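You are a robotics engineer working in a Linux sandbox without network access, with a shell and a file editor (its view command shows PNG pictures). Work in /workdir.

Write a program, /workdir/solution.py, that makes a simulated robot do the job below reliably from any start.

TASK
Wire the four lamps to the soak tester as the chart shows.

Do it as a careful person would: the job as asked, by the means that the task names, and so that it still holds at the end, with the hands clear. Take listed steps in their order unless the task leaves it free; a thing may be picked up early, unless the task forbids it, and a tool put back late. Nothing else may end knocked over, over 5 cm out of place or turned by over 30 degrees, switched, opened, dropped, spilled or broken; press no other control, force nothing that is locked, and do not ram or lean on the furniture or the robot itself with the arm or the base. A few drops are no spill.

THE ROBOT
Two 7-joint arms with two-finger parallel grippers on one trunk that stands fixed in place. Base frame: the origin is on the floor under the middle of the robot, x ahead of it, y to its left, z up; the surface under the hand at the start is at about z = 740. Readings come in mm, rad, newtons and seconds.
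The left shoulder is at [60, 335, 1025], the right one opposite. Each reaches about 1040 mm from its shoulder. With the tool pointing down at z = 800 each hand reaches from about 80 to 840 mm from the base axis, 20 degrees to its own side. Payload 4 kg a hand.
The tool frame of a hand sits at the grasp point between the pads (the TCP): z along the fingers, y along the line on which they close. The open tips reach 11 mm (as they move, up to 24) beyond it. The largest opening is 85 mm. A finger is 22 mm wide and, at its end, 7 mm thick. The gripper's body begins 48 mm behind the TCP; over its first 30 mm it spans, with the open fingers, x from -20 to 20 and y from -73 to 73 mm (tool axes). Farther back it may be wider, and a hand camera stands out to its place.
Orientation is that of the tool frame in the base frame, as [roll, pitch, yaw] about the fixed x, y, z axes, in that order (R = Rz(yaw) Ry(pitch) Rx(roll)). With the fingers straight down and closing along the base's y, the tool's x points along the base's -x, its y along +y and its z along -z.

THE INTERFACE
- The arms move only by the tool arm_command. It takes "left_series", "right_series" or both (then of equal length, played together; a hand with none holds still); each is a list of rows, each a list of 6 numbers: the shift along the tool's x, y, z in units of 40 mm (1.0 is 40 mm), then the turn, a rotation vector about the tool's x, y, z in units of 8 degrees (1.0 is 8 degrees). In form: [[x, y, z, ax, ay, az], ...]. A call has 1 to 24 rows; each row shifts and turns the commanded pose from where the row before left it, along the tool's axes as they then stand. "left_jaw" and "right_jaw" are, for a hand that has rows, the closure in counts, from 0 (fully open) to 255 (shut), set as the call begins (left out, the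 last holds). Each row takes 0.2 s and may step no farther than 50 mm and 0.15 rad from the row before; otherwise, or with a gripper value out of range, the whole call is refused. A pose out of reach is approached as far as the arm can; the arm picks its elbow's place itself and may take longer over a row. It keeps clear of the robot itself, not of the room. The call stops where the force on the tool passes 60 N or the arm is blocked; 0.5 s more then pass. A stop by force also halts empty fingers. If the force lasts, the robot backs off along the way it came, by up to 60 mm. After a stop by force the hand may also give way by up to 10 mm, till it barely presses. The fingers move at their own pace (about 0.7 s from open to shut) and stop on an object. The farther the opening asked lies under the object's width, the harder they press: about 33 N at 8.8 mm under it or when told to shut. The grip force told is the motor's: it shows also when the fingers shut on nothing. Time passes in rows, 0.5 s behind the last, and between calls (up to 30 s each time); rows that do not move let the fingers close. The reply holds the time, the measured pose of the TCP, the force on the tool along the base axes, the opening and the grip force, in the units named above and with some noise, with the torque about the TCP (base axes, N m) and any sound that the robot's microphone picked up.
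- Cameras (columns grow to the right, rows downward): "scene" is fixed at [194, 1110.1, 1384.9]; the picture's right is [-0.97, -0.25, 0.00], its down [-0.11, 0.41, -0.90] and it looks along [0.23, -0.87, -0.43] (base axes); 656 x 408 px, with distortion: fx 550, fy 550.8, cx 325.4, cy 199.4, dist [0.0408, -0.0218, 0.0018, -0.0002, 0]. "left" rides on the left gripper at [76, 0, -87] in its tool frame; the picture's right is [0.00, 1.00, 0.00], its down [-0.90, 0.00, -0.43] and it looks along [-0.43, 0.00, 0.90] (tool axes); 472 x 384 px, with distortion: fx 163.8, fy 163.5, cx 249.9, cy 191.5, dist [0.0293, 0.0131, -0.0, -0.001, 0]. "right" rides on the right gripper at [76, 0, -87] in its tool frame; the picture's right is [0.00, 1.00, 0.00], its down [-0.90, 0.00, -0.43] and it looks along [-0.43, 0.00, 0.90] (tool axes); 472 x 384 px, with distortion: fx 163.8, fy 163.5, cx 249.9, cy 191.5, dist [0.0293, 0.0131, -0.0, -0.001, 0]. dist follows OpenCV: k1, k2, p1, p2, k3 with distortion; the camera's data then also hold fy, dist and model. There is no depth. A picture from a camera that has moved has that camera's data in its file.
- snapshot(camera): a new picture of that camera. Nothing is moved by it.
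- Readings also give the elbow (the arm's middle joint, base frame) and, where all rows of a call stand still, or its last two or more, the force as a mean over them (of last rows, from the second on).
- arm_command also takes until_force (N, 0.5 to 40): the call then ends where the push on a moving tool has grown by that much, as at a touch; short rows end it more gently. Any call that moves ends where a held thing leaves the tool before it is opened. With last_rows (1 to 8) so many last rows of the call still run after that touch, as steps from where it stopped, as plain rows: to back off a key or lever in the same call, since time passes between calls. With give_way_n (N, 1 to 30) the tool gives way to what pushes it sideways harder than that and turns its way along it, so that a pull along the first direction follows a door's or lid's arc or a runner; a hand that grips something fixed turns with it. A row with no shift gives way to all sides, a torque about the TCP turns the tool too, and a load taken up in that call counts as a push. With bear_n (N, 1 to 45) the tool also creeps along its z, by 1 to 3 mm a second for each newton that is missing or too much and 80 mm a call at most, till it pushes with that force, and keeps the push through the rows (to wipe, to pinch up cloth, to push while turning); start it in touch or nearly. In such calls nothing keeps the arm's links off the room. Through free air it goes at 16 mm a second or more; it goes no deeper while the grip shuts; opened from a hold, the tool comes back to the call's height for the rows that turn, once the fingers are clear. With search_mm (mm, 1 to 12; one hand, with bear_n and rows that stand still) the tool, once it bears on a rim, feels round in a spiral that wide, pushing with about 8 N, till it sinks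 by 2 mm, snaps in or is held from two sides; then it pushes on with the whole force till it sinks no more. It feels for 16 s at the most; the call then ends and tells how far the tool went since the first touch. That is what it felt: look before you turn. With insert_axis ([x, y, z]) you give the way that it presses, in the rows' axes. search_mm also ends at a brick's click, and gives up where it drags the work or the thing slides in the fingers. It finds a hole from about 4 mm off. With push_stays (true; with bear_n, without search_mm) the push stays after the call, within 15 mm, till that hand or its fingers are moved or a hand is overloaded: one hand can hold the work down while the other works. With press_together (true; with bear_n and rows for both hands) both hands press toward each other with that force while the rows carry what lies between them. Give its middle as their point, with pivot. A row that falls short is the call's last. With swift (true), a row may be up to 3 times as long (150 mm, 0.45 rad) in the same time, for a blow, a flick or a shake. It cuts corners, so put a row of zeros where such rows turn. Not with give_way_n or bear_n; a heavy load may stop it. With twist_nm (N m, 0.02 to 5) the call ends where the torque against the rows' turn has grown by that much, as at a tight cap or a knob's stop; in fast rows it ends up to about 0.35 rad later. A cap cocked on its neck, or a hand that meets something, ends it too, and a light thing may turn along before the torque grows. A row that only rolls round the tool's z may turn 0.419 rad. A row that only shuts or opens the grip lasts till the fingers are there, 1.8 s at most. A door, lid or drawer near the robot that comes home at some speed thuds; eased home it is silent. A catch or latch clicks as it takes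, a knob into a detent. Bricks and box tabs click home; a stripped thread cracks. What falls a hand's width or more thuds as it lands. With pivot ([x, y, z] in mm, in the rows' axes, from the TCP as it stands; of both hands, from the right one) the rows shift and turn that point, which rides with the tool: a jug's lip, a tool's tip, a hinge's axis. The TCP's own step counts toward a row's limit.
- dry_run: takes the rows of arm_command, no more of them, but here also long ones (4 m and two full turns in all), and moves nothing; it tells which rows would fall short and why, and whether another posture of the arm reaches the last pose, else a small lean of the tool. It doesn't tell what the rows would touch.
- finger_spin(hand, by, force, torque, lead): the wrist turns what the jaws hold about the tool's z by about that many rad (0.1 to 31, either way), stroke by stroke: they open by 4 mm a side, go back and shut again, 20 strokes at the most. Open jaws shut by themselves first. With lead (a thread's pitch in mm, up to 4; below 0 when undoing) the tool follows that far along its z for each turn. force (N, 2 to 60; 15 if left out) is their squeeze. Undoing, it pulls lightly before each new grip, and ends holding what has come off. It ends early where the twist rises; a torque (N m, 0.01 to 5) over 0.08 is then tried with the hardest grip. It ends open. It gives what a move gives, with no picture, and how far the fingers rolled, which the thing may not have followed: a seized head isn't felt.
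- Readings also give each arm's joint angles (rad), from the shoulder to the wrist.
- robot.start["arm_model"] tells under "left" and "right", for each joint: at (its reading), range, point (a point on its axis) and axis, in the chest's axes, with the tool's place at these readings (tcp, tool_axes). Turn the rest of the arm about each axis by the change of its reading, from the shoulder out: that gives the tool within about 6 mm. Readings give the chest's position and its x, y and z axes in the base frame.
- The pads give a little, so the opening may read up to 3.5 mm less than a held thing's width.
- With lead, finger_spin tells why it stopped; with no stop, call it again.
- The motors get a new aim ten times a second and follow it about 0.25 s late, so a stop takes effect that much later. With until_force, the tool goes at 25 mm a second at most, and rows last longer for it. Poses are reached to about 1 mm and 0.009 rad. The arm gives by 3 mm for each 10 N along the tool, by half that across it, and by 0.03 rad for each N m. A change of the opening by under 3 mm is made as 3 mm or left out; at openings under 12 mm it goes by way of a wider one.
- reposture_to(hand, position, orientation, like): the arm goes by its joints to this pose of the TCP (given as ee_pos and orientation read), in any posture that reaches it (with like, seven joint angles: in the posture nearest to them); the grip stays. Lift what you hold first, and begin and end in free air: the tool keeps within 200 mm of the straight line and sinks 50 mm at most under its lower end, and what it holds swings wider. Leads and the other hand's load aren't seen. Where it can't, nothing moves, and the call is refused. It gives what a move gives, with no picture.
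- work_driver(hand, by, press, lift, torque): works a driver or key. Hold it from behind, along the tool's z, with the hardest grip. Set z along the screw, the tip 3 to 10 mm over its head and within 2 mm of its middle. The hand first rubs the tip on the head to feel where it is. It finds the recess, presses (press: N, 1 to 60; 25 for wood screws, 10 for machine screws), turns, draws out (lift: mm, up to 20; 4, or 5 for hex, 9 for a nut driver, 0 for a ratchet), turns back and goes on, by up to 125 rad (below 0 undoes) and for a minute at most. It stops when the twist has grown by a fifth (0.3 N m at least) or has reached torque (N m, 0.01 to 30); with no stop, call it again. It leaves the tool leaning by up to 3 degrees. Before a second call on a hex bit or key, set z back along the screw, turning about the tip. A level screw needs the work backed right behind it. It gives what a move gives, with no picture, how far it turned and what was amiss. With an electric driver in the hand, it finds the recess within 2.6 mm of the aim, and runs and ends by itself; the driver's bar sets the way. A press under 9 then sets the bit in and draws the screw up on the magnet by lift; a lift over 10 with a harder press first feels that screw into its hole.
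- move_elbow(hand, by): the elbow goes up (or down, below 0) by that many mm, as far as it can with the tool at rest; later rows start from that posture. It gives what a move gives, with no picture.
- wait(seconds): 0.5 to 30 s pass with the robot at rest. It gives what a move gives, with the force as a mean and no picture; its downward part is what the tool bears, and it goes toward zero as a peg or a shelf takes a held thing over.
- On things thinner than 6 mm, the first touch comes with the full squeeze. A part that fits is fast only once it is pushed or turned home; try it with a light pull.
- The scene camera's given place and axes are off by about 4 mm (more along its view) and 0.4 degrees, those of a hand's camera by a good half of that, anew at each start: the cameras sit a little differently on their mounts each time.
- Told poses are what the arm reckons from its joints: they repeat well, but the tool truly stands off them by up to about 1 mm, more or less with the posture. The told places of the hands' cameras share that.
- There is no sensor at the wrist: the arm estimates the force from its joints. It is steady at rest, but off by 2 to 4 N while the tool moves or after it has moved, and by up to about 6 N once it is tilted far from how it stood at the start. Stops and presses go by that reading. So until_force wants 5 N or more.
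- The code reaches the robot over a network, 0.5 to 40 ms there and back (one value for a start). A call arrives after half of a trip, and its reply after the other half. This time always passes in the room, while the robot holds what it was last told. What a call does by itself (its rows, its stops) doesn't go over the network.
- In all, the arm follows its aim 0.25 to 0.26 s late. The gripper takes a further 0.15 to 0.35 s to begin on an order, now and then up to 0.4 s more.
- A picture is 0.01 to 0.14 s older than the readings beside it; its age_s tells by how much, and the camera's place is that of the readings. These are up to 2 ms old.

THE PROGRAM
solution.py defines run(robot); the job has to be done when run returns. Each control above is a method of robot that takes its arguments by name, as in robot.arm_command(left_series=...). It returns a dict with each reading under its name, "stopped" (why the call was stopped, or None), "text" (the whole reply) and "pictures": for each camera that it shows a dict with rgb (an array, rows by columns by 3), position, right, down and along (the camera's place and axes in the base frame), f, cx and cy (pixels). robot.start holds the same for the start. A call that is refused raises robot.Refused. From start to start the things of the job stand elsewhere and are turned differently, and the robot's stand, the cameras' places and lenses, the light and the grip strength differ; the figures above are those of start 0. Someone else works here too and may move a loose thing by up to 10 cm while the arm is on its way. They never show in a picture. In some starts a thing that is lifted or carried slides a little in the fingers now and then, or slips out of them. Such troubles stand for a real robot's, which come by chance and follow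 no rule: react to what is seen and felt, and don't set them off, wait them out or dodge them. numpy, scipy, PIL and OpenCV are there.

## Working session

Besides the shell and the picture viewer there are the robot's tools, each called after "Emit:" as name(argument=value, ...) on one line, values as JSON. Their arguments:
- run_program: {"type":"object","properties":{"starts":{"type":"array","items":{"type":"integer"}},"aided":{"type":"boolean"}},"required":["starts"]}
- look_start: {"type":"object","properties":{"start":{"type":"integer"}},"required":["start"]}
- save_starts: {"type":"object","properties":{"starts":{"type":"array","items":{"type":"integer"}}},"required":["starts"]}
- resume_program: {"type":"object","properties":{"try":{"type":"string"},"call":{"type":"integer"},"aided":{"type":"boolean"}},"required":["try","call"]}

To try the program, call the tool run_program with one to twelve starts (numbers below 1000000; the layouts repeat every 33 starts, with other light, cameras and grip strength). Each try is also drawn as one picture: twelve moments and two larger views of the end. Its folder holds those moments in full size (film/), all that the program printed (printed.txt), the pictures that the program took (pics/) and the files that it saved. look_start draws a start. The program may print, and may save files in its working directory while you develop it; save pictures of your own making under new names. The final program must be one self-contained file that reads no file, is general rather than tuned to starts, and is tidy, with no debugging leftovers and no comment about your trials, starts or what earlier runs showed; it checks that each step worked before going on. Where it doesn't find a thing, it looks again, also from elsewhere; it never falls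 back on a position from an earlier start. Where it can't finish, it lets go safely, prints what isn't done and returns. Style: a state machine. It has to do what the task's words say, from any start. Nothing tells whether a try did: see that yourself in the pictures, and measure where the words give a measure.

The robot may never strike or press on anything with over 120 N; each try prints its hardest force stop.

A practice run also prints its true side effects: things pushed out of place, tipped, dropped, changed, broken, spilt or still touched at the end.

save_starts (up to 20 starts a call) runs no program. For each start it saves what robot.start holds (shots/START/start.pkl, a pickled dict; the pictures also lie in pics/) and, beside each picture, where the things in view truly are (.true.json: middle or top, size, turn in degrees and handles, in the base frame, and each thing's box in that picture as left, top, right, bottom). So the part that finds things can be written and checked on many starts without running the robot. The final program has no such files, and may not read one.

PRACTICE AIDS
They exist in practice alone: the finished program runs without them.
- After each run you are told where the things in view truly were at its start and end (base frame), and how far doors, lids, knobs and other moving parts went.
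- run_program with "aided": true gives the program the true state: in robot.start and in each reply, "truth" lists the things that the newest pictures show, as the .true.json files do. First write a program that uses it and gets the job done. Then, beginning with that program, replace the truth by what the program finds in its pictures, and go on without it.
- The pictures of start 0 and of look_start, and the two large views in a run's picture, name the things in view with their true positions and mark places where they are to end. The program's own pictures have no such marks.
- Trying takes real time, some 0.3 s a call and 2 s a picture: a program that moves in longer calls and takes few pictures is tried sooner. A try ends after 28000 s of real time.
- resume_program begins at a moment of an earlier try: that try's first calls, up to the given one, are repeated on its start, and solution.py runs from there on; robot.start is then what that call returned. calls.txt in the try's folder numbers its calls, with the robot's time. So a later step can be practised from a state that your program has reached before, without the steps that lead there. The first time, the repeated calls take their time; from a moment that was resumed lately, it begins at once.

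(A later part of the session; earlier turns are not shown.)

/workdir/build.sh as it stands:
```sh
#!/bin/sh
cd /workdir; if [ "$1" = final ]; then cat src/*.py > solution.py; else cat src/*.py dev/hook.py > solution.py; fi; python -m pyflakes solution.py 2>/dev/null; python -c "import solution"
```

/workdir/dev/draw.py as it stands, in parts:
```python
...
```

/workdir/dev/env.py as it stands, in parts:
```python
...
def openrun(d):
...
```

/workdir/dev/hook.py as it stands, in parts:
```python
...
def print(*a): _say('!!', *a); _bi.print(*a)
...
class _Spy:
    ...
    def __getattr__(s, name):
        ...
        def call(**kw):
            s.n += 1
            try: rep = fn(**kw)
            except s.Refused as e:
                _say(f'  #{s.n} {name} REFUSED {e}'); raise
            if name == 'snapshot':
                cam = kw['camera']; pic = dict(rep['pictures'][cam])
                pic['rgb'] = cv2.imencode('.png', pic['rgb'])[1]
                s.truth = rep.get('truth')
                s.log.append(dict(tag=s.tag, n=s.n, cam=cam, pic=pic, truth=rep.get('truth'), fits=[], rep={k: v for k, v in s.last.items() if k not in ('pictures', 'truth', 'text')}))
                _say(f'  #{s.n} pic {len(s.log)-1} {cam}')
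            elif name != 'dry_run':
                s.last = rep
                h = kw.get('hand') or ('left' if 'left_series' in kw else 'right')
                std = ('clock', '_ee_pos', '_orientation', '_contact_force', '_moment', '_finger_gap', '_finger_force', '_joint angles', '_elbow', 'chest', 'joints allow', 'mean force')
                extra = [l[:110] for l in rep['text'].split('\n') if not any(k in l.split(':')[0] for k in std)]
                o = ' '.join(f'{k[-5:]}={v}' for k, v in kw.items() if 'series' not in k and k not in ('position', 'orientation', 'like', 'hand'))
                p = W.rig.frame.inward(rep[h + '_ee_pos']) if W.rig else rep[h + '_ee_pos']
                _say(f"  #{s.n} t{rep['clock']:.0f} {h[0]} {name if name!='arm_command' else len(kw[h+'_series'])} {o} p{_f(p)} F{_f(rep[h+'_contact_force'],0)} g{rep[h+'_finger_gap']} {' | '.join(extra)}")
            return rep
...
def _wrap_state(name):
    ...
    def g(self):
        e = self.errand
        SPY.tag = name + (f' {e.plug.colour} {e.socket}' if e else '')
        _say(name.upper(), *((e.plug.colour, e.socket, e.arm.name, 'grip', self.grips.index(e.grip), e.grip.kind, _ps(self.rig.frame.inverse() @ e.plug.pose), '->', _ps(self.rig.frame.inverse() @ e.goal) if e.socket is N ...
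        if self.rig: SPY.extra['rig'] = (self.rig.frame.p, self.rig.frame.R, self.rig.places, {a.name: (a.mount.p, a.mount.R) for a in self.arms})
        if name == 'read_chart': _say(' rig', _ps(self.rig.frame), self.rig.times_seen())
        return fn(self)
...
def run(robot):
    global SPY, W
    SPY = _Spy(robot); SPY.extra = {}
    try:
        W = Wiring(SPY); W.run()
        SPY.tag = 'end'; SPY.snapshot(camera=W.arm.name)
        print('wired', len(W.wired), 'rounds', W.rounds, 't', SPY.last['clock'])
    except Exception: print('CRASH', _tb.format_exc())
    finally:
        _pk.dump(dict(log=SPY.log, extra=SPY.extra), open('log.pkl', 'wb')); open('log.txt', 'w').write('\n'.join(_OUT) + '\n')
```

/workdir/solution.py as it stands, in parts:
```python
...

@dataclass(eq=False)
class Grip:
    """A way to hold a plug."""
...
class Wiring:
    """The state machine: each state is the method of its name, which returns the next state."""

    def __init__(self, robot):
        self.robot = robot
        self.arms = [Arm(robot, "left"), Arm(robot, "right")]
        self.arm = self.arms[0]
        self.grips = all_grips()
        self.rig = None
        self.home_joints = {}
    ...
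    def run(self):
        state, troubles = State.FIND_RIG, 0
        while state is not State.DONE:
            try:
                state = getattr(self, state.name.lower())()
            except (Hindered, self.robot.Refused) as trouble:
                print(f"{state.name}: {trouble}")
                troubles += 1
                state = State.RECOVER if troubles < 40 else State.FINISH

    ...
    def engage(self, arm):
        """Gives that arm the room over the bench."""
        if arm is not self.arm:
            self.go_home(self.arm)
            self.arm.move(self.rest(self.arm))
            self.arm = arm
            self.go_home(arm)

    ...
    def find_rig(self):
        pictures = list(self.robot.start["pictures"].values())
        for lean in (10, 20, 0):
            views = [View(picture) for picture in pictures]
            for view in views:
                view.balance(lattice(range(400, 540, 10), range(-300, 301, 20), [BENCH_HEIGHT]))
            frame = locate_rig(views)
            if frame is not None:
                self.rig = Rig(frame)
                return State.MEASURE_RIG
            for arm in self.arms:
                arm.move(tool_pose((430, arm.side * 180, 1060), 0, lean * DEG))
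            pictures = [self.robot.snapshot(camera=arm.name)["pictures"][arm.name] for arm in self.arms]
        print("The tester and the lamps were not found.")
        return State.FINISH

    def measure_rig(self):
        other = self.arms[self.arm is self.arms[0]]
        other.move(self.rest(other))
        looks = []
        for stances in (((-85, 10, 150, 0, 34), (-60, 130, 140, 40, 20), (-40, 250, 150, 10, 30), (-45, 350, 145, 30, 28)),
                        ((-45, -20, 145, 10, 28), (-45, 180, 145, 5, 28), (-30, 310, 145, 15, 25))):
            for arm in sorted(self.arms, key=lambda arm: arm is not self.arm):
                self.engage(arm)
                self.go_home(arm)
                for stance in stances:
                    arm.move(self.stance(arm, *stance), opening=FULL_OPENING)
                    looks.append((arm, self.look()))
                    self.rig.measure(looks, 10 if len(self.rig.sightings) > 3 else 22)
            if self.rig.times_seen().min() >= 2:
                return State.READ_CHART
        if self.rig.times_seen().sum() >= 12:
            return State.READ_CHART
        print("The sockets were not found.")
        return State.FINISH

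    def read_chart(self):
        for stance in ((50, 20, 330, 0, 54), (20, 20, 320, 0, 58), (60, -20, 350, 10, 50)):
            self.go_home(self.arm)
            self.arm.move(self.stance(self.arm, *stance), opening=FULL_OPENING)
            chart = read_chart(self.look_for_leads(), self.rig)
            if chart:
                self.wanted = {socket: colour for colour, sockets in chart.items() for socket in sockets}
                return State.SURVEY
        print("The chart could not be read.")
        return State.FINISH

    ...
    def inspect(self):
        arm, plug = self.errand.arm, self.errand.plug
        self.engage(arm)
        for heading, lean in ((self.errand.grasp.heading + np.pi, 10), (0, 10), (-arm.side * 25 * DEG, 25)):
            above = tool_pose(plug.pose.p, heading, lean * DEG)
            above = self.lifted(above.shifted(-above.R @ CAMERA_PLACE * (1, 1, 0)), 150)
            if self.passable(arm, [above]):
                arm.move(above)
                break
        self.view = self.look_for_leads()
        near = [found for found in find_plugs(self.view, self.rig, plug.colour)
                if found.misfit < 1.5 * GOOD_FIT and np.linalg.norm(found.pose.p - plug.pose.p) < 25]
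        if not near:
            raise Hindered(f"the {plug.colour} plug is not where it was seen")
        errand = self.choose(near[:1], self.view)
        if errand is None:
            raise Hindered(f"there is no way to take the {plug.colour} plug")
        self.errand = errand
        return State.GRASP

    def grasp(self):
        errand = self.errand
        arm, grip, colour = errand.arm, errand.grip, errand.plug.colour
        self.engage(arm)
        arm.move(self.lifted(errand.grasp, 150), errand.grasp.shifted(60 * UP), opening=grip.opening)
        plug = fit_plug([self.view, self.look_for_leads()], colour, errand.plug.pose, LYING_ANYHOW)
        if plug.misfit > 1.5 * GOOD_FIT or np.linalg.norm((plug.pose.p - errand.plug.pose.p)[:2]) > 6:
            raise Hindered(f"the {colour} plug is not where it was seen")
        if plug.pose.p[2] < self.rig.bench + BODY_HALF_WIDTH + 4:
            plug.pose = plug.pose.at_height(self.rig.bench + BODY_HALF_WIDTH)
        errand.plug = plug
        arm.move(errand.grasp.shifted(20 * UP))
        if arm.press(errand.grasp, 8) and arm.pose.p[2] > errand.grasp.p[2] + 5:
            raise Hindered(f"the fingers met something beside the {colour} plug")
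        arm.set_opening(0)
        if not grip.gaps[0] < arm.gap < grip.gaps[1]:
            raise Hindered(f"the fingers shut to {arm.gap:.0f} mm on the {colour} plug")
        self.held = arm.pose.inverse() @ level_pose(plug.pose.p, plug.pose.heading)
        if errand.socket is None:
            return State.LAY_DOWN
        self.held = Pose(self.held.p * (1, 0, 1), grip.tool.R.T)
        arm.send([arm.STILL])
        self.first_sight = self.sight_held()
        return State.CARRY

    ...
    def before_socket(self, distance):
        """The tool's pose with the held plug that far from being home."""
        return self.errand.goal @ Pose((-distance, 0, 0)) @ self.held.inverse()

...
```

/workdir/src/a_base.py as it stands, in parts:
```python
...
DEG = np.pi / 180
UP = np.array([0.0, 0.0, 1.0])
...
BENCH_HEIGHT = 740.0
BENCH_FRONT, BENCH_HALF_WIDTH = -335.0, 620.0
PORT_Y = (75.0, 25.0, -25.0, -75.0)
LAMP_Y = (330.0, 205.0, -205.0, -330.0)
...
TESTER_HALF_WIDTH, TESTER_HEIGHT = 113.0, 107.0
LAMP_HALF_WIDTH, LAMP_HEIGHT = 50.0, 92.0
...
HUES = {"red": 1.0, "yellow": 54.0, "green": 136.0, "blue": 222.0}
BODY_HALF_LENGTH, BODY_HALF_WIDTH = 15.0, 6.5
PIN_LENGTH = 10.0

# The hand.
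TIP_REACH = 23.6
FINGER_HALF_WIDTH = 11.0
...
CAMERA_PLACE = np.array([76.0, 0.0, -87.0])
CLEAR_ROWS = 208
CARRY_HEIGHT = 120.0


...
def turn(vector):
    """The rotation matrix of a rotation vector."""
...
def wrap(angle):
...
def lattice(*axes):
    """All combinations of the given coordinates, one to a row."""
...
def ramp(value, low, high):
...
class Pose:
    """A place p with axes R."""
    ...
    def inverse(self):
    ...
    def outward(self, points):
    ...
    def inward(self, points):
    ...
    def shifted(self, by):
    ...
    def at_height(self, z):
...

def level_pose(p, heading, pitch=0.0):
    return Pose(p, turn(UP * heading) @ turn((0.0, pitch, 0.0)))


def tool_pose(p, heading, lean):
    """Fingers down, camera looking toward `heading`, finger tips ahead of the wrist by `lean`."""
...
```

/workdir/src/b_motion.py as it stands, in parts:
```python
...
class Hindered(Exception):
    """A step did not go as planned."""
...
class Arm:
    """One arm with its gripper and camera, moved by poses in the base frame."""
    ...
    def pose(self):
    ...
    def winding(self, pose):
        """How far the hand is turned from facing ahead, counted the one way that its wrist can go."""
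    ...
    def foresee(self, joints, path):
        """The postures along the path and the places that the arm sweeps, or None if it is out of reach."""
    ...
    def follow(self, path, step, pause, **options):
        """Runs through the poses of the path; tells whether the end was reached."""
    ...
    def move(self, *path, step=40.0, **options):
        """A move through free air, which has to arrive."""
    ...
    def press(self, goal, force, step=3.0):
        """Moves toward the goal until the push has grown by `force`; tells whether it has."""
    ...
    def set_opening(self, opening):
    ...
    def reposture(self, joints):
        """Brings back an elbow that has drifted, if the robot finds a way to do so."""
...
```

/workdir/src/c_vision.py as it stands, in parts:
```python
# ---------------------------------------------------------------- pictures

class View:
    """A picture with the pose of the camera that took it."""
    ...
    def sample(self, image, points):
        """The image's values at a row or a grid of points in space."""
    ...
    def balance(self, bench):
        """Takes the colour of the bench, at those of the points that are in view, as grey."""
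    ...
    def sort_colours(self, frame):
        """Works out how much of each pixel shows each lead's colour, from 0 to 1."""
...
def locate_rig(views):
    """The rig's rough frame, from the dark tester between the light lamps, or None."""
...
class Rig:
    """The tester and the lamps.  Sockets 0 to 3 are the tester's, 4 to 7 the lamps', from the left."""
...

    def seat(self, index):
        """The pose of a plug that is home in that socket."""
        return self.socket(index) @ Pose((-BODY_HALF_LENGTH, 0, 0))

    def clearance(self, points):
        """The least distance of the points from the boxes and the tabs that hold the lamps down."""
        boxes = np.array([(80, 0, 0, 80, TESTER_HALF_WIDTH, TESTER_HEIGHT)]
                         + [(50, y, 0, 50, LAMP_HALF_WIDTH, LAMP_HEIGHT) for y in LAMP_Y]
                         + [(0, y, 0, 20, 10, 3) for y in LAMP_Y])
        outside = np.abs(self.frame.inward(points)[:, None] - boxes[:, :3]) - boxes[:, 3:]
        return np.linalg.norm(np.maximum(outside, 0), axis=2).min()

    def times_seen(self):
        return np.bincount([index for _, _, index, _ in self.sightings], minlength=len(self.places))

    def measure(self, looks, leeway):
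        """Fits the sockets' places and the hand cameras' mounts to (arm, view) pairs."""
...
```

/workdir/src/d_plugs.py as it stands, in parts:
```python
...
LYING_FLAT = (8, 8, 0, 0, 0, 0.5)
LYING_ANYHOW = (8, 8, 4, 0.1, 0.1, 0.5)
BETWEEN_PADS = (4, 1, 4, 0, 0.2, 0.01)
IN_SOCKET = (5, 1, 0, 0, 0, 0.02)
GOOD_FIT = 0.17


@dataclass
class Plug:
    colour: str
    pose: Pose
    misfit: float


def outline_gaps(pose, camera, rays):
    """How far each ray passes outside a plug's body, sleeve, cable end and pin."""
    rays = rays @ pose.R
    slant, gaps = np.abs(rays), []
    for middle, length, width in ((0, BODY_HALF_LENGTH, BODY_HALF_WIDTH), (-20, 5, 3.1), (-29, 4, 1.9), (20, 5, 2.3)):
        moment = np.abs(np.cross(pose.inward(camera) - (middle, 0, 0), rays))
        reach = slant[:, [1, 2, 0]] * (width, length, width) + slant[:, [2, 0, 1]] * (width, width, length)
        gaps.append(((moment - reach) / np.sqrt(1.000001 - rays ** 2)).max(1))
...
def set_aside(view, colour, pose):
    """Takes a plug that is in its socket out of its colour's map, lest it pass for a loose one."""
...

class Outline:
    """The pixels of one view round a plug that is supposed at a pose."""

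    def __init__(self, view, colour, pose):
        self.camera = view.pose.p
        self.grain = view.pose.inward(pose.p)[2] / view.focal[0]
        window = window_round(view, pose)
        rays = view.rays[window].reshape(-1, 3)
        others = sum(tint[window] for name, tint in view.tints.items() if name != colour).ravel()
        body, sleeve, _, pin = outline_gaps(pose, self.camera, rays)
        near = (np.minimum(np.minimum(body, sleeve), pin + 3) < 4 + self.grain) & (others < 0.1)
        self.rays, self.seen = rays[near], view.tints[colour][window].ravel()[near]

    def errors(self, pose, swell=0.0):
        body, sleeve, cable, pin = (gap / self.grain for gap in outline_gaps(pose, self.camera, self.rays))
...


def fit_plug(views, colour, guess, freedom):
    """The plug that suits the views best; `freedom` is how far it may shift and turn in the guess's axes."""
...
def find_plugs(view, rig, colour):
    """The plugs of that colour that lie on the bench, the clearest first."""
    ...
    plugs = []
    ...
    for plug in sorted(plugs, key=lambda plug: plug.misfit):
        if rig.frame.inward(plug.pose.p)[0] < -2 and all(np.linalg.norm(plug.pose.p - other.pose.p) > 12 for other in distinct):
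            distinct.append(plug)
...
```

View /workdir/view/b.png

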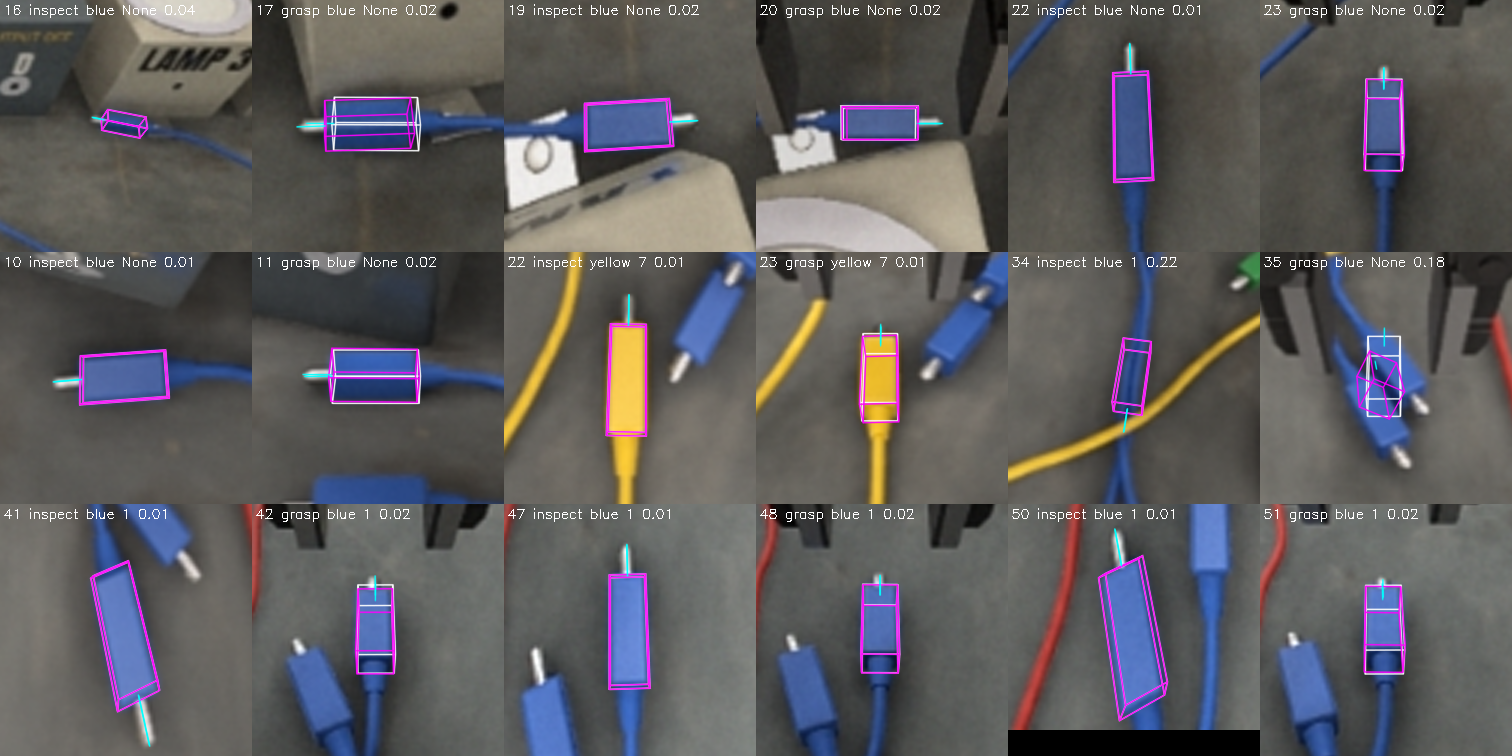

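```bash
cd /workdir && cat > dev/o5.py <<'E'
exec(open('/workdir/dev/env.py').read())
rows=[]
for d in sys.argv[1:]:
    L,rig,view,arms=openrun(d)
    for i,e in enumerate(L):
        if e['tag'].startswith('insert') and e['fits'] and e['truth']:
            c,gp,gR,*_=e['fits'][0]; g=Pose(gp,gR); v=view(i); v.last_row=384
            T=[o for o in e['truth'] if o['name']==c+' plug']
            if not T: continue
            o=min(T,key=lambda o:np.linalg.norm(gp-o['centre'])); t=g.inward(o['centre'])
            cam=g.inward(v.pose.p); n=np.array([cam[2],0,-cam[0]]); n/=np.linalg.norm(n)
            f=fit_plug([v],c,g,(0,1,5,0,0,0) if cam[0]<0 else (5,1,0,0,0,0)); dd=g.inward(f.pose.p)
            rows.append((cam[0]<0,dd@n,t@n,dd[1],t[1],o['tilt'],f.misfit))
            if abs(dd@n)>1.5 or abs(t@n)>2: print(d[-7:],i,c,'fwd' if cam[0]<0 else 'rev',f'fit {dd@n:.1f} true {t@n:.1f}',t,o['tilt'],f'{f.misfit:.2f}')
R=np.array(rows)
for k in (1,0):
    r=R[R[:,0]==k]; e=r[:,1]-r[:,2]; print(k,len(r),'err',np.median(e),e.std(),'fit',np.median(r[:,1]),'y',(r[:,3]-r[:,4]).std(),'misfit',np.percentile(r[:,6],[50,90,100]))
E
python dev/o5.py runs/011_start0 runs/012_start*
```

```text
_start1 22 blue fwd fit -0.1 true 2.9 [2.34 0.13 1.7 ] 90 0.02
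_start1 28 blue fwd fit 0.2 true 2.3 [ 1.77 -0.37  1.5 ] 90 0.03
_start1 34 green fwd fit 0.3 true 2.2 [ 1.83 -0.52  1.33] 91 0.02
_start1 52 red fwd fit 0.0 true 2.0 [ 1.56 -0.08  1.35] 90 0.03
start10 28 blue fwd fit 2.2 true 2.1 [-0.45  0.02  3.54] 90 0.03
start19 43 yellow fwd fit 1.6 true 1.5 [1.58 0.34 0.6 ] 90 0.04
_start2 58 green fwd fit 4.0 true 7.6 [15.54 -0.66 -3.61] 83 0.45
_start2 66 green fwd fit 0.7 true 2.5 [ 2.93 -0.31  0.52] 90 0.03
_start4 49 blue fwd fit -0.0 true 2.1 [0.65 0.22 2.2 ] 87 0.04
1 51 err -0.5749413819310895 0.9758026209587102 fit -0.1720892649541218 y 0.9246426155553363 misfit [0.03 0.07 0.67]
0 8 err 0.6241534334416896 0.40759467510773406 fit 0.15632332060032852 y 1.3093101333677883 misfit [0.04 0.04 0.05]
```

```bash
cd /workdir && python - <<'E'
s=open('src/c_vision.py').read()
old=s[s.index('    def clearance(self'):s.index('    def times_seen')]
new='''    def boxes(self):
        """The housings and the tabs that hold the lamps down, each as a pose and half its size."""
        rows = np.array([(80, 0, 0, 80, TESTER_HALF_WIDTH, TESTER_HEIGHT)]
                        + [(50, y, 0, 50, LAMP_HALF_WIDTH, LAMP_HEIGHT) for y in LAMP_Y]
                        + [(0, y, 0, 20, 9, 0) for y in LAMP_Y])
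        return [(self.frame @ Pose(row[:3]), row[3:]) for row in rows]

'''
s=s.replace(old,new)
s=s.replace('''    def seat(self, index):''','''    @staticmethod
    def name(index):
        return f"port {'ABCD'[index]}" if index < len(PORT_Y) else f"lamp {index - len(PORT_Y) + 1}"

    def seat(self, index):''')
open('src/c_vision.py','w').write(s)
s=open('src/a_base.py').read()
s=s.replace('''def level_pose(''','''def clearance(points, boxes):
    """The least distance of the points from the boxes, each given as a pose and half its size."""
    return min((np.linalg.norm(np.maximum(np.abs(pose.inward(points)) - half, 0), axis=1).min()
                for pose, half in boxes), default=np.inf)


def level_pose(''')
s=s.replace("CARRY_HEIGHT = 120.0\n","SAFE_HEIGHT = 150.0\n").replace("PIN_LENGTH = 10.0\n","PIN_LENGTH = 10.0\nLEAD_SPAN = 420.0\n")
open('src/a_base.py','w').write(s)
s=open('src/d_plugs.py').read()
s=s.replace("BETWEEN_PADS = (4, 1, 4, 0, 0.2, 0.01)\nIN_SOCKET = (5, 1, 0, 0, 0, 0.02)\n","UP_OR_DOWN = (0, 1, 5, 0, 0, 0)\nLENGTHWISE = (5, 1, 0, 0, 0, 0)\n")
s=s.replace('''    misfit: float

''','''    misfit: float

    @property
    def box(self):
        return self.pose, np.array([BODY_HALF_LENGTH + PIN_LENGTH, BODY_HALF_WIDTH, BODY_HALF_WIDTH])

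    def is_near(self, other, distance):
        return self.colour == other.colour and np.linalg.norm(self.pose.p - other.pose.p) < distance

''').replace("@dataclass\nclass Plug","@dataclass(eq=False)\nclass Plug")
s=s.replace("        if rig.frame.inward(plug.pose.p)[0] < -2 and all(np.linalg.norm(plug.pose.p - other.pose.p) > 12 for other in distinct):","        if rig.frame.inward(plug.pose.p)[0] < -2 and not any(plug.is_near(other, 10) for other in distinct):")
open('src/d_plugs.py','w').write(s)
E
cat > src/e_plan.py <<'E'
# ---------------------------------------------------------------- planning

@dataclass(eq=False)
class Grip:
    """A way to hold a plug."""

    tool: Pose        # in the plug's frame
    opening: float
    gaps: tuple       # the least and the greatest gap that show a good hold
    plugs_in: bool    # whether the plug can be pushed home like this, or only laid elsewhere
    cost: float

    @cached_property
    def hand(self):
        """Points on the open hand, in the plug's frame."""
        half = self.opening / 2
        # Sections along the tool's z: the half width in x, and from where to where they span in y.
        sections = np.array([(TIP_REACH, 11, half, half + 7), (18, 11, half, half + 14), (-2, 13, half, half + 24),
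                             (-23, 15, half, half + 33), (-48, 19, 0, half / 2 + 53), (-78, 20, 0, 71),
                             (-96, 35, 0, 38), (-150, 40, 0, 40)])
        between = np.linspace(sections[:-1], sections[1:], 5).reshape(-1, 4)
        points = [lattice(np.linspace(-x, x, 5), np.outer((-1, 1), np.linspace(inner, outer, 5)).ravel(), [z])
                  for z, x, inner, outer in between]
        return self.tool.outward(np.vstack(points + [lattice(np.linspace(-55, 100, 12), (-20, 0, 20), (-80, -110))]))

    @property
    def along(self):
        """How far ahead of the plug's middle the finger tips are."""
        return self.tool.outward((0, 0, TIP_REACH))[0]

    def clutter(self, view, plug):
        """A cost for the cables that lie across the grip, between the fingers and under them."""
        def covered(inner, outer, height):
            across = np.linspace(inner, outer, 4)
            points = self.tool.outward(lattice(range(-12, 13, 2), np.r_[-across, across], [TIP_REACH - 2]))
            return cable_cover(view, plug, np.c_[points[:, :2], np.full(len(points), height)])

        half = self.opening / 2
        passes_over = self.hand[:, 2].min() + BODY_HALF_WIDTH > 3
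        return (40 * covered(0, half - 6, BODY_HALF_WIDTH)
                + (8 if passes_over else 25) * (covered(half - 5, half, -2) + covered(half, half + 9, -3)))


def all_grips():
    grips = []
    for along, lean, rise, cost in ((-3, 12, 1.5, 0.0), (-3, 22, 1.5, 0.5), (-3, 32, 1.2, 1.0), (-3, 7, 4.5, 1.5),
                                    (-10, 12, 1.5, 1.5), (9, 10, 1.5, 1.0), (3, -20, 1.5, 1.0), (-28, 5, 1.2, 3.0)):
        height = (rise - BODY_HALF_WIDTH + TIP_REACH * np.cos(lean * DEG)
                  + FINGER_HALF_WIDTH * abs(np.sin(lean * DEG)))
        tool = tool_pose((along - TIP_REACH * np.sin(lean * DEG), 0, height), 0, lean * DEG)
        on_body = along > -BODY_HALF_LENGTH
        grips.append(Grip(tool, 23, (11, 15) if on_body else (2, 10), on_body and along < 0, cost))
    for heading in (-90 * DEG, 90 * DEG):
        # By the two ends of the body: the finger tips pass just over the pin and the sleeve.
        tool = tool_pose((0, 0, 0), heading, 30 * DEG) @ Pose((0, 0, -TIP_REACH - 3.8))
        grips.append(Grip(tool, 42, (27, 40), False, 3.0))
    half_turn = Pose(R=turn(UP * np.pi))
    return grips + [replace(grip, tool=grip.tool @ half_turn, cost=grip.cost + 2) for grip in grips]


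@dataclass(eq=False)
class Errand:
    """One plug's way into a socket or, without a socket, to a better place on the bench."""

    plug: Plug
    arm: Arm
    grip: Grip
    goal: Pose
    socket: int = None

    @property
    def grasp(self):
        return self.plug.pose @ self.grip.tool

    @property
    def arrival(self):
        return self.goal @ self.grip.tool

    @property
    def twist(self):
        return abs(self.arm.winding(self.arrival) - self.arm.winding(self.grasp))


class Bench:
    """What is known of the work, and the choice of what to do next."""

    def __init__(self, rig, arms):
        self.rig, self.arms = rig, arms
        self.grips = all_grips()
        self.home_joints = {}
        self.wanted = {}       # socket: colour, from the chart
        self.wired = set()     # the sockets whose plugs are home
        self.loose = []
        self.overview = None
        self.tried = []        # the errands that did not fill a socket

    def stance(self, arm, x, y, z, heading, lean):
        """A pose in the rig frame, given for the left arm and mirrored for the right; angles in degrees."""
        return self.rig.frame @ tool_pose((x, arm.side * y, z), arm.side * heading * DEG, lean * DEG)

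    def home(self, arm):
        return self.stance(arm, -185, 70, 270, 0, 14)

    def rest(self, arm):
        beside = self.stance(arm, -200, 510, 260, 50, 0)
        return Pose((400, *beside.p[1:]), beside.R)

    def lifted(self, pose, height=SAFE_HEIGHT):
        return pose.at_height(max(pose.p[2], self.rig.bench + height))

    def other(self, arm):
        return self.arms[arm is self.arms[0]]

    def open_sockets(self, colour):
        return [socket for socket in sorted(set(self.wanted) - self.wired) if self.wanted[socket] == colour]

    def passable(self, arm, path):
        """Whether the arm can follow the path from home, over the bench and clear of the resting arm."""
        foreseen = arm.foresee(self.home_joints[arm], path)
        if foreseen is None:
            return False
        resting = self.rest(self.other(arm)).outward(lattice([20], [0], range(-310, 1, 60)))
        return (np.abs(self.rig.frame.inward(foreseen[1])[:, 1]).max() < BENCH_HALF_WIDTH - 70
                and np.linalg.norm(foreseen[1][:, None] - resting, axis=2).min() > 150)

    def has_room(self, errand):
        """Whether the hand fits between the boxes and the other plugs at both ends of the errand."""
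        plugs = [plug for plug in self.loose if not plug.is_near(errand.plug, 8)]
        plugs += [Plug(self.wanted[socket], self.rig.seat(socket), 0.0) for socket in self.wired]
        hand = np.vstack([pose.outward(errand.grip.hand) for pose in (errand.plug.pose, errand.goal)])
        return clearance(hand, self.rig.boxes()) > 3 and clearance(hand, [plug.box for plug in plugs]) > 1.5

    def feasible(self, errand):
        return self.has_room(errand) and self.passable(errand.arm, [
            self.lifted(errand.grasp), errand.grasp, self.lifted(errand.grasp),
            self.lifted(errand.arrival), errand.arrival])

    def deliveries(self, plug, grips):
        """The ways of putting that plug straight into its lead's next socket."""
        socket = self.open_sockets(plug.colour)[0]
        return [Errand(plug, arm, grip, self.rig.seat(socket), socket)
                for arm, grip in itertools.product(self.arms, grips) if grip.plugs_in]

    def better_places(self, plug):
        """Free places for the plug, the best first: out of the wired leads' way, and within reach."""
        frame, view = self.rig.frame, self.overview
        here = frame.inverse() @ plug.pose
        anchor = here.outward((-130, 0, 0))
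        others = [frame.inward(other.pose.p) for other in self.loose if not other.is_near(plug, 8)]
        tethers = [self.rig.places[socket] for socket in self.wired if self.wanted[socket] == plug.colour]
        leads = sum(tint * (0.3 if colour == plug.colour else 1.0) for colour, tint in view.tints.items())
        patch = lattice(range(-45, 41, 4), range(-32, 33, 4), [0])
        places = []
        for spot in lattice(range(-285, -104, 30), range(-270, 271, 30), [BODY_HALF_WIDTH]):
            way, pull = np.linalg.norm(spot - here.p), spot - anchor
            if way < 45 or np.linalg.norm(pull) < 110 or any(np.linalg.norm(spot - end) > LEAD_SPAN for end in tethers):
                continue
            swing = wrap(np.arctan2(pull[1], pull[0]) - here.heading)
            place = frame @ level_pose(spot, here.heading + swing / 2)
            trail = np.linspace(anchor, spot, 20)
            crowding = sum(3 * ramp(np.linalg.norm(spot - other), 75, 40)
                           + ramp(np.linalg.norm(trail - other, axis=1).min(), 50, 20) for other in others)
            places.append((way / 250 + abs(spot[1]) / 300 + abs(swing) / 3 + 2 * ramp(spot[0], -270, -120)
                           + crowding + 30 * view.sample(leads, place.outward(patch)).mean(), place))
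        reachable = (place for _, place in sorted(places, key=lambda entry: entry[0])[:60]
                     if any(errand.twist < np.pi and self.feasible(errand)
                            for errand in self.deliveries(replace(plug, pose=place), self.grips[:1])))
        return list(itertools.islice(reachable, 10))

    def options(self, plug, view):
        """All errands for that plug, each with its cost."""
        tried = [errand.grip for errand in self.tried if errand.plug.is_near(plug, 15)]
        trouble = {grip: grip.cost + grip.clutter(view, plug) + 3 * tried.count(grip) for grip in self.grips}
        # Wired leads come to lie over the loose plugs: first before the tester, later all over the bench.
        x, y, _ = self.rig.frame.inward(plug.pose.p)
        delay = np.hypot(x, y / 4) / 6 + 8 * max(len(tried) - 1, 0) + 200 * max(plug.misfit - GOOD_FIT / 2, 0)
        ports = set(range(len(PORT_Y)))
        early = 60 * (self.open_sockets(plug.colour)[0] not in ports and not ports <= self.wired)
        in_the_way = x > -130 and abs(y) < 140
        options = [(early + 4 * (errand.twist > 190 * DEG), errand) for errand in self.deliveries(plug, self.grips)]
        options += [(3.0 + (0 if in_the_way else early), Errand(plug, arm, grip, plug.pose))
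                    for arm, grip in itertools.product(self.arms, self.grips)]
        return [(delay + trouble[errand.grip] + cost, errand) for cost, errand in options]

    def choose(self, plugs, view, arm):
        """The most promising errand for one of the plugs, by that arm if it is all the same; or None."""
        options = [option for plug in plugs for option in self.options(plug, view)]
        places = {}
        for _, errand in sorted(options, key=lambda option: option[0] + 0.3 * (option[1].arm is not arm)):
            if not self.feasible(errand):
                continue
            if errand.socket is not None:
                return errand
            if errand.plug not in places:
                places[errand.plug] = self.better_places(errand.plug)
            for shift in (replace(errand, goal=place) for place in places[errand.plug]):
                if shift.twist < np.pi and self.feasible(shift):
                    return shift
        return None


E
python - <<'E'
s=open('/workdir/src/d_plugs.py').read()
s=s.replace('''class Outline:''','''def cable_cover(view, plug, points):
    """The share of the points, given in the plug's frame, at which a lead shows that is not the plug itself."""
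    places = plug.pose.outward(points)
    distances = np.linalg.norm(places - view.pose.p, axis=1)
    gaps = np.minimum.reduce(outline_gaps(plug.pose, view.pose.p, (places - view.pose.p) / distances[:, None])[:3])
    itself = (gaps < 1.5 * distances / view.focal[0]) | ((points[:, 0] < -25) & (np.abs(points[:, 1]) < 8))
    return np.mean(sum(view.sample(tint, places) * ~(itself & (colour == plug.colour))
                       for colour, tint in view.tints.items()))


class Outline:''')
open('/workdir/src/d_plugs.py','w').write(s)
E
cat > src/f_main.py <<'E'
# ---------------------------------------------------------------- the job

class State(Enum):
    FIND_RIG = auto()
    MEASURE_RIG = auto()
    READ_CHART = auto()
    SURVEY = auto()
    INSPECT = auto()
    GRASP = auto()
    CARRY = auto()
    INSERT = auto()
    LET_GO = auto()
    LAY_DOWN = auto()
    CHECK = auto()
    RECOVER = auto()
    FINISH = auto()
    DONE = auto()


class Wiring:
    """The state machine: each state is the method of its name, which returns the next state."""

    MOST_ROUNDS, MOST_TROUBLES = 60, 40

    def __init__(self, robot):
        self.robot = robot
        self.arms = [Arm(robot, "left"), Arm(robot, "right")]
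        self.arm = self.arms[0]
        self.rig = self.bench = None
        self.errand = self.close_view = None
        self.held = None          # the pose of the plug in the tool frame
        self.checked = False      # whether the sockets have been looked over since a lead was last moved
        self.rounds = self.idle_rounds = 0

    def run(self):
        state, troubles = State.FIND_RIG, 0
        while state is not State.DONE:
            try:
                state = getattr(self, state.name.lower())()
            except (Hindered, self.robot.Refused) as trouble:
                print(f"{state.name}: {trouble}")
                troubles += 1
                state = State.RECOVER if troubles < self.MOST_TROUBLES else State.FINISH

    # ------------------------------------------------------------ helpers

    def go_home(self):
        arm = self.arm
        arm.move(self.bench.lifted(arm.aim), self.bench.home(arm))
        arm.reposture(self.bench.home_joints.setdefault(arm, arm.joints))

    def engage(self, arm):
        """Gives that arm the room over the bench."""
        if arm is not self.arm:
            self.go_home()
            self.arm.move(self.bench.rest(self.arm))
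            self.arm = arm
            self.go_home()

    def take_stance(self, poses):
        """Goes to the first of the poses that the arm can get to; tells whether there is one."""
        for pose in poses:
            if self.bench.passable(self.arm, [pose]):
                self.arm.move(pose)
                return True
        return False

    def look(self):
        arm = self.arm
        view = View(self.robot.snapshot(camera=arm.name)["pictures"][arm.name], arm.mount)
        if arm.white is not None:
            view.white = arm.white
        view.balance(self.rig.frame.outward(lattice(range(-320, -10, 12), range(-500, 501, 12), [0])))
        arm.white = view.white
        return view

    def look_for_leads(self, loose_only=True):
        view = self.look()
        view.sort_colours(self.rig.frame)
        for socket in self.bench.wired if loose_only else ():
            set_aside(view, self.bench.wanted[socket], self.rig.seat(socket))
        return view

    def find_loose(self, view):
        """The plugs on the bench, no more of each colour than it has sockets left."""
        counts = {colour: len(self.bench.open_sockets(colour)) for colour in HUES}
        return [plug for colour, count in counts.items() if count
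                for plug in find_plugs(view, self.rig, colour)[:count] if plug.misfit < 2 * GOOD_FIT]

    def before_socket(self, distance, rise=0.0):
        """The tool's pose with the held plug that far from being home."""
        return self.errand.goal @ Pose((-distance, 0, rise)) @ self.held.inverse()

    # ------------------------------------------------------------ states

    def find_rig(self):
        pictures = list(self.robot.start["pictures"].values())
        for lean in (10, 20, 0):
            views = [View(picture) for picture in pictures]
            for view in views:
                view.balance(lattice(range(400, 540, 10), range(-300, 301, 20), [BENCH_HEIGHT]))
            frame = locate_rig(views)
            if frame is not None:
                self.rig = Rig(frame)
                self.bench = Bench(self.rig, self.arms)
                return State.MEASURE_RIG
            for arm in self.arms:
                arm.move(tool_pose((430, arm.side * 180, 1060), 0, lean * DEG))
            pictures = [self.robot.snapshot(camera=arm.name)["pictures"][arm.name] for arm in self.arms]
        print("The tester and the lamps were not found.")
        return State.FINISH

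    def measure_rig(self):
        bench, looks = self.bench, []
        bench.other(self.arm).move(bench.rest(bench.other(self.arm)))
        for stances in (((-85, 10, 150, 0, 34), (-60, 130, 140, 40, 20), (-40, 250, 150, 10, 30), (-45, 350, 145, 30, 28)),
                        ((-45, -20, 145, 10, 28), (-45, 180, 145, 5, 28), (-30, 310, 145, 15, 25))):
            for arm in (self.arm, bench.other(self.arm)):
                self.engage(arm)
                self.go_home()
                for stance in stances:
                    if self.take_stance([bench.stance(arm, *stance)]):
                        looks.append((arm, self.look()))
                        self.rig.measure(looks, 10 if len(self.rig.sightings) > 3 else 22)
            if self.rig.times_seen().min() >= 2:
                return State.READ_CHART
        if self.rig.times_seen().sum() >= 12:
            return State.READ_CHART
        print("The sockets were not found.")
        return State.FINISH

    def read_chart(self):
        for stance in ((50, 20, 330, 0, 54), (20, 20, 320, 0, 58), (60, -20, 350, 10, 50)):
            self.go_home()
            self.take_stance([self.bench.stance(self.arm, *stance)])
            chart = read_chart(self.look_for_leads(), self.rig)
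            if chart:
                self.bench.wanted = {socket: colour for colour, sockets in chart.items() for socket in sockets}
                return State.SURVEY
        print("The chart could not be read.")
        return State.FINISH

    def survey(self):
        bench = self.bench
        self.go_home()
        complete = len(bench.wired) == len(bench.wanted)
        if "pop" in self.arm.sounds or (not self.checked and (complete or self.idle_rounds)):
            return State.CHECK
        self.rounds += 1
        if complete or self.rounds > self.MOST_ROUNDS or self.idle_rounds > 2:
            return State.FINISH
        for x, y, limit in ((-185, 0, GOOD_FIT), (-185, -150, GOOD_FIT), (-185, 280, GOOD_FIT), (-110, 0, 2 * GOOD_FIT)):
            if self.take_stance([bench.stance(self.arm, x, y, 270, 0, 10)]):
                bench.overview = self.look_for_leads()
                bench.loose = [plug for plug in self.find_loose(bench.overview) if plug.misfit < limit]
                self.errand = bench.choose(bench.loose, bench.overview, self.arm)
                if self.errand:
                    self.idle_rounds = 0
                    return State.INSPECT
        self.idle_rounds += 1
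        self.engage(bench.other(self.arm))
        return State.SURVEY

    def inspect(self):
        """Looks down on the chosen plug from near by, and chooses the grip anew."""
        bench, plug = self.bench, self.errand.plug
        self.engage(self.errand.arm)
        poses = [tool_pose(plug.pose.p, heading, 10 * DEG)
                 for heading in (self.errand.grasp.heading + np.pi, 0, self.arm.side * np.pi / 2, np.pi)]
        self.take_stance(bench.lifted(pose.shifted(-pose.R @ CAMERA_PLACE * (1, 1, 0))) for pose in poses)
        view = self.close_view = self.look_for_leads()
        found = self.find_loose(view)
        again = [other for other in found if other.is_near(plug, 20) and other.misfit < max(GOOD_FIT, 1.2 * plug.misfit)]
        if not again:
            raise Hindered(f"the {plug.colour} plug is not where it was seen")
        found = [other for other in found if other.misfit < GOOD_FIT]
        bench.loose = found + [old for old in bench.loose
                               if old is not plug and not any(old.is_near(new, 20) for new in found)]
        errand = bench.choose(again[:1], view, self.arm)
        if errand is None:
            raise Hindered(f"there is no way to take the {plug.colour} plug")
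        self.errand = errand
        return State.GRASP

    def grasp(self):
        bench, errand = self.bench, self.errand
        arm, grip, colour = errand.arm, errand.grip, errand.plug.colour
        self.engage(arm)
        tight = clearance(errand.plug.pose.outward(grip.hand), self.rig.boxes()) < 15
        hover = errand.grasp.shifted((95 if tight else 60) * UP)
        arm.move(bench.lifted(hover), hover, opening=grip.opening)
        view = self.look_for_leads()
        seen = fit_plug([view], colour, errand.plug.pose, LYING_FLAT)
        if seen.misfit > 2 * GOOD_FIT or not seen.is_near(errand.plug, 10):
            raise Hindered(f"the {colour} plug is not where it was seen")
        pose = fit_plug([self.close_view, view], colour, errand.plug.pose, LYING_ANYHOW).pose
        if pose.p[2] < errand.plug.pose.p[2] + 4:
            pose = pose.at_height(errand.plug.pose.p[2])
        errand.plug = replace(errand.plug, pose=level_pose(pose.p, pose.heading))
        if not tight:
            arm.move(errand.grasp.shifted(22 * UP), step=20)
        if arm.press(errand.grasp, 8, step=4.5) and arm.pose.p[2] > errand.grasp.p[2] + 5:
            raise Hindered(f"the fingers met something beside the {colour} plug")
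        self.checked = False
        arm.set_opening(0)
        if not grip.gaps[0] < arm.gap < grip.gaps[1]:
            raise Hindered(f"the fingers shut to {arm.gap:.0f} mm on the {colour} plug")
        self.held = Pose(arm.pose.inward(errand.plug.pose.p) * (1, 0, 1), grip.tool.R.T)
        return State.CARRY

    def carry(self):
        bench, errand, arm = self.bench, self.errand, self.arm
        nose = lattice(np.arange(errand.grip.along + 10, 31, 2), (-5, 0, 5), [3])
        if cable_cover(self.close_view, errand.plug, nose) > 0.02:
            # A cable over the plug's nose would be taken along: slip out from under it first.
            arm.move(arm.aim.shifted(2 * UP - (32 - errand.grip.along) * errand.plug.pose.R[:, 0]), step=8)
        if errand.socket is None:
            arm.move(arm.aim.shifted(70 * UP), errand.arrival.shifted(70 * UP), errand.arrival.shifted(20 * UP), step=18)
            return State.LAY_DOWN
        height = SAFE_HEIGHT if errand.socket < len(PORT_Y) else 210
        path = [bench.lifted(arm.aim, height), bench.lifted(self.before_socket(60), height)]
        if not bench.passable(arm, path):
            path = [bench.lifted(arm.aim), bench.lifted(self.before_socket(60))]
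        arm.move(*path, self.before_socket(30), step=25)
        return State.INSERT

    def insert(self):
        arm, colour = self.arm, self.errand.plug.colour
        for attempt, rise in enumerate((0, 3.5, -3.5)):
            view = self.look_for_leads(loose_only=False)
            view.last_row = view.rgb.shape[0]
            expected = arm.pose @ self.held
            from_behind = expected.inward(view.pose.p)[0] < 0
            seen = fit_plug([view], colour, expected, UP_OR_DOWN if from_behind else LENGTHWISE)
            ahead, _, above = expected.inward(seen.pose.p)
            if seen.misfit > 2 * GOOD_FIT or max(abs(ahead), abs(above)) > 7 or not 11 < arm.gap < 15:
                raise Hindered(f"the {colour} plug has slid in the fingers")
            rise -= above * (abs(above) > 2)
            arm.move(self.before_socket(PIN_LENGTH + 7, rise), step=8)
            snaps = arm.sounds.count("snap")
            arm.press(self.before_socket(2, rise), 12)
            arm.press(self.before_socket(-13, rise), 25)
            if arm.sounds.count("snap") > snaps:
                return State.LET_GO
            arm.move(self.before_socket(30, rise), self.before_socket(30), step=8)
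        raise Hindered(f"the {colour} plug did not go into {self.rig.name(self.errand.socket)}")

    def let_go(self):
        arm, errand = self.arm, self.errand
        self.held = self.errand = None
        arm.follow([Pose(arm.pose.p, arm.aim.R)], 8, 0)
        arm.set_opening(errand.grip.opening)
        clear = arm.aim @ Pose((0, 0, -60))
        arm.move(clear, clear.shifted(-50 * errand.goal.R[:, 0]), step=20)
        if not self.is_home(self.look_for_leads(loose_only=False), errand.socket):
            return State.CHECK
        self.bench.wired.add(errand.socket)
        return State.SURVEY

    def is_home(self, view, socket):
        seat = self.rig.seat(socket)
        plug = fit_plug([view], self.bench.wanted[socket], seat, LENGTHWISE)
        return plug.misfit < 1.5 * GOOD_FIT and np.linalg.norm(plug.pose.p - seat.p) < 3.5

    def lay_down(self):
        arm, errand = self.arm, self.errand
        arm.press(errand.arrival, 8)
        self.held = self.errand = None
        arm.set_opening(errand.grip.opening)
        self.bench.tried.append(errand)
        return State.SURVEY

    def check(self):
        """Looks at every socket from near by."""
        bench, home = self.bench, set()
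        for arm in (self.arm, bench.other(self.arm)):
            self.engage(arm)
            self.go_home()
            arm.sounds = ""
            for x, y, heading in ((-50, -20, 0), (-20, 130, 10), (-50, 270, 15)):
                stance = bench.stance(arm, x, y, SAFE_HEIGHT, heading, 15)
                if self.take_stance([stance]):
                    view = self.look_for_leads(loose_only=False)
                    home |= {socket for socket in set(bench.wanted) - home
                             if np.linalg.norm(self.rig.seat(socket).p - stance.p) < 170 and self.is_home(view, socket)}
        bench.wired, self.checked = home, True
        return State.SURVEY

    def recover(self):
        arm, errand, held = self.arm, self.errand, self.held
        self.held = self.errand = None
        if errand is None:
            return State.FINISH if not self.bench else State.SURVEY if self.bench.wanted else State.MEASURE_RIG
        self.bench.tried.append(errand)
        if held is not None and arm.gap > 2:
            plug = self.rig.frame.inverse() @ arm.pose @ held
            back = self.rig.frame.R[:, 0] * min(-110 - plug.p[0], 0)
            arm.follow([arm.aim.shifted(back)], 15, 0)
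            arm.press(arm.aim.at_height(errand.grasp.p[2] + 3), 8, step=4.5)
        arm.set_opening(errand.grip.opening)
        return State.SURVEY

    def finish(self):
        for socket in sorted(set(self.bench.wanted) - self.bench.wired):
            print(f"Not done: the {self.bench.wanted[socket]} lead is not in {self.rig.name(socket)}.")
        return State.DONE


def run(robot):
    Wiring(robot).run()
E
sed -i "s/self.grips.index(e.grip), e.grip.kind/self.bench.grips.index(e.grip), 'k'/; s/len(W.wired)/len(W.bench.wired)/; s/'mean force')/'mean force', 'stops so far')/" dev/hook.py; ./build.sh
```

```text
(no output)
```

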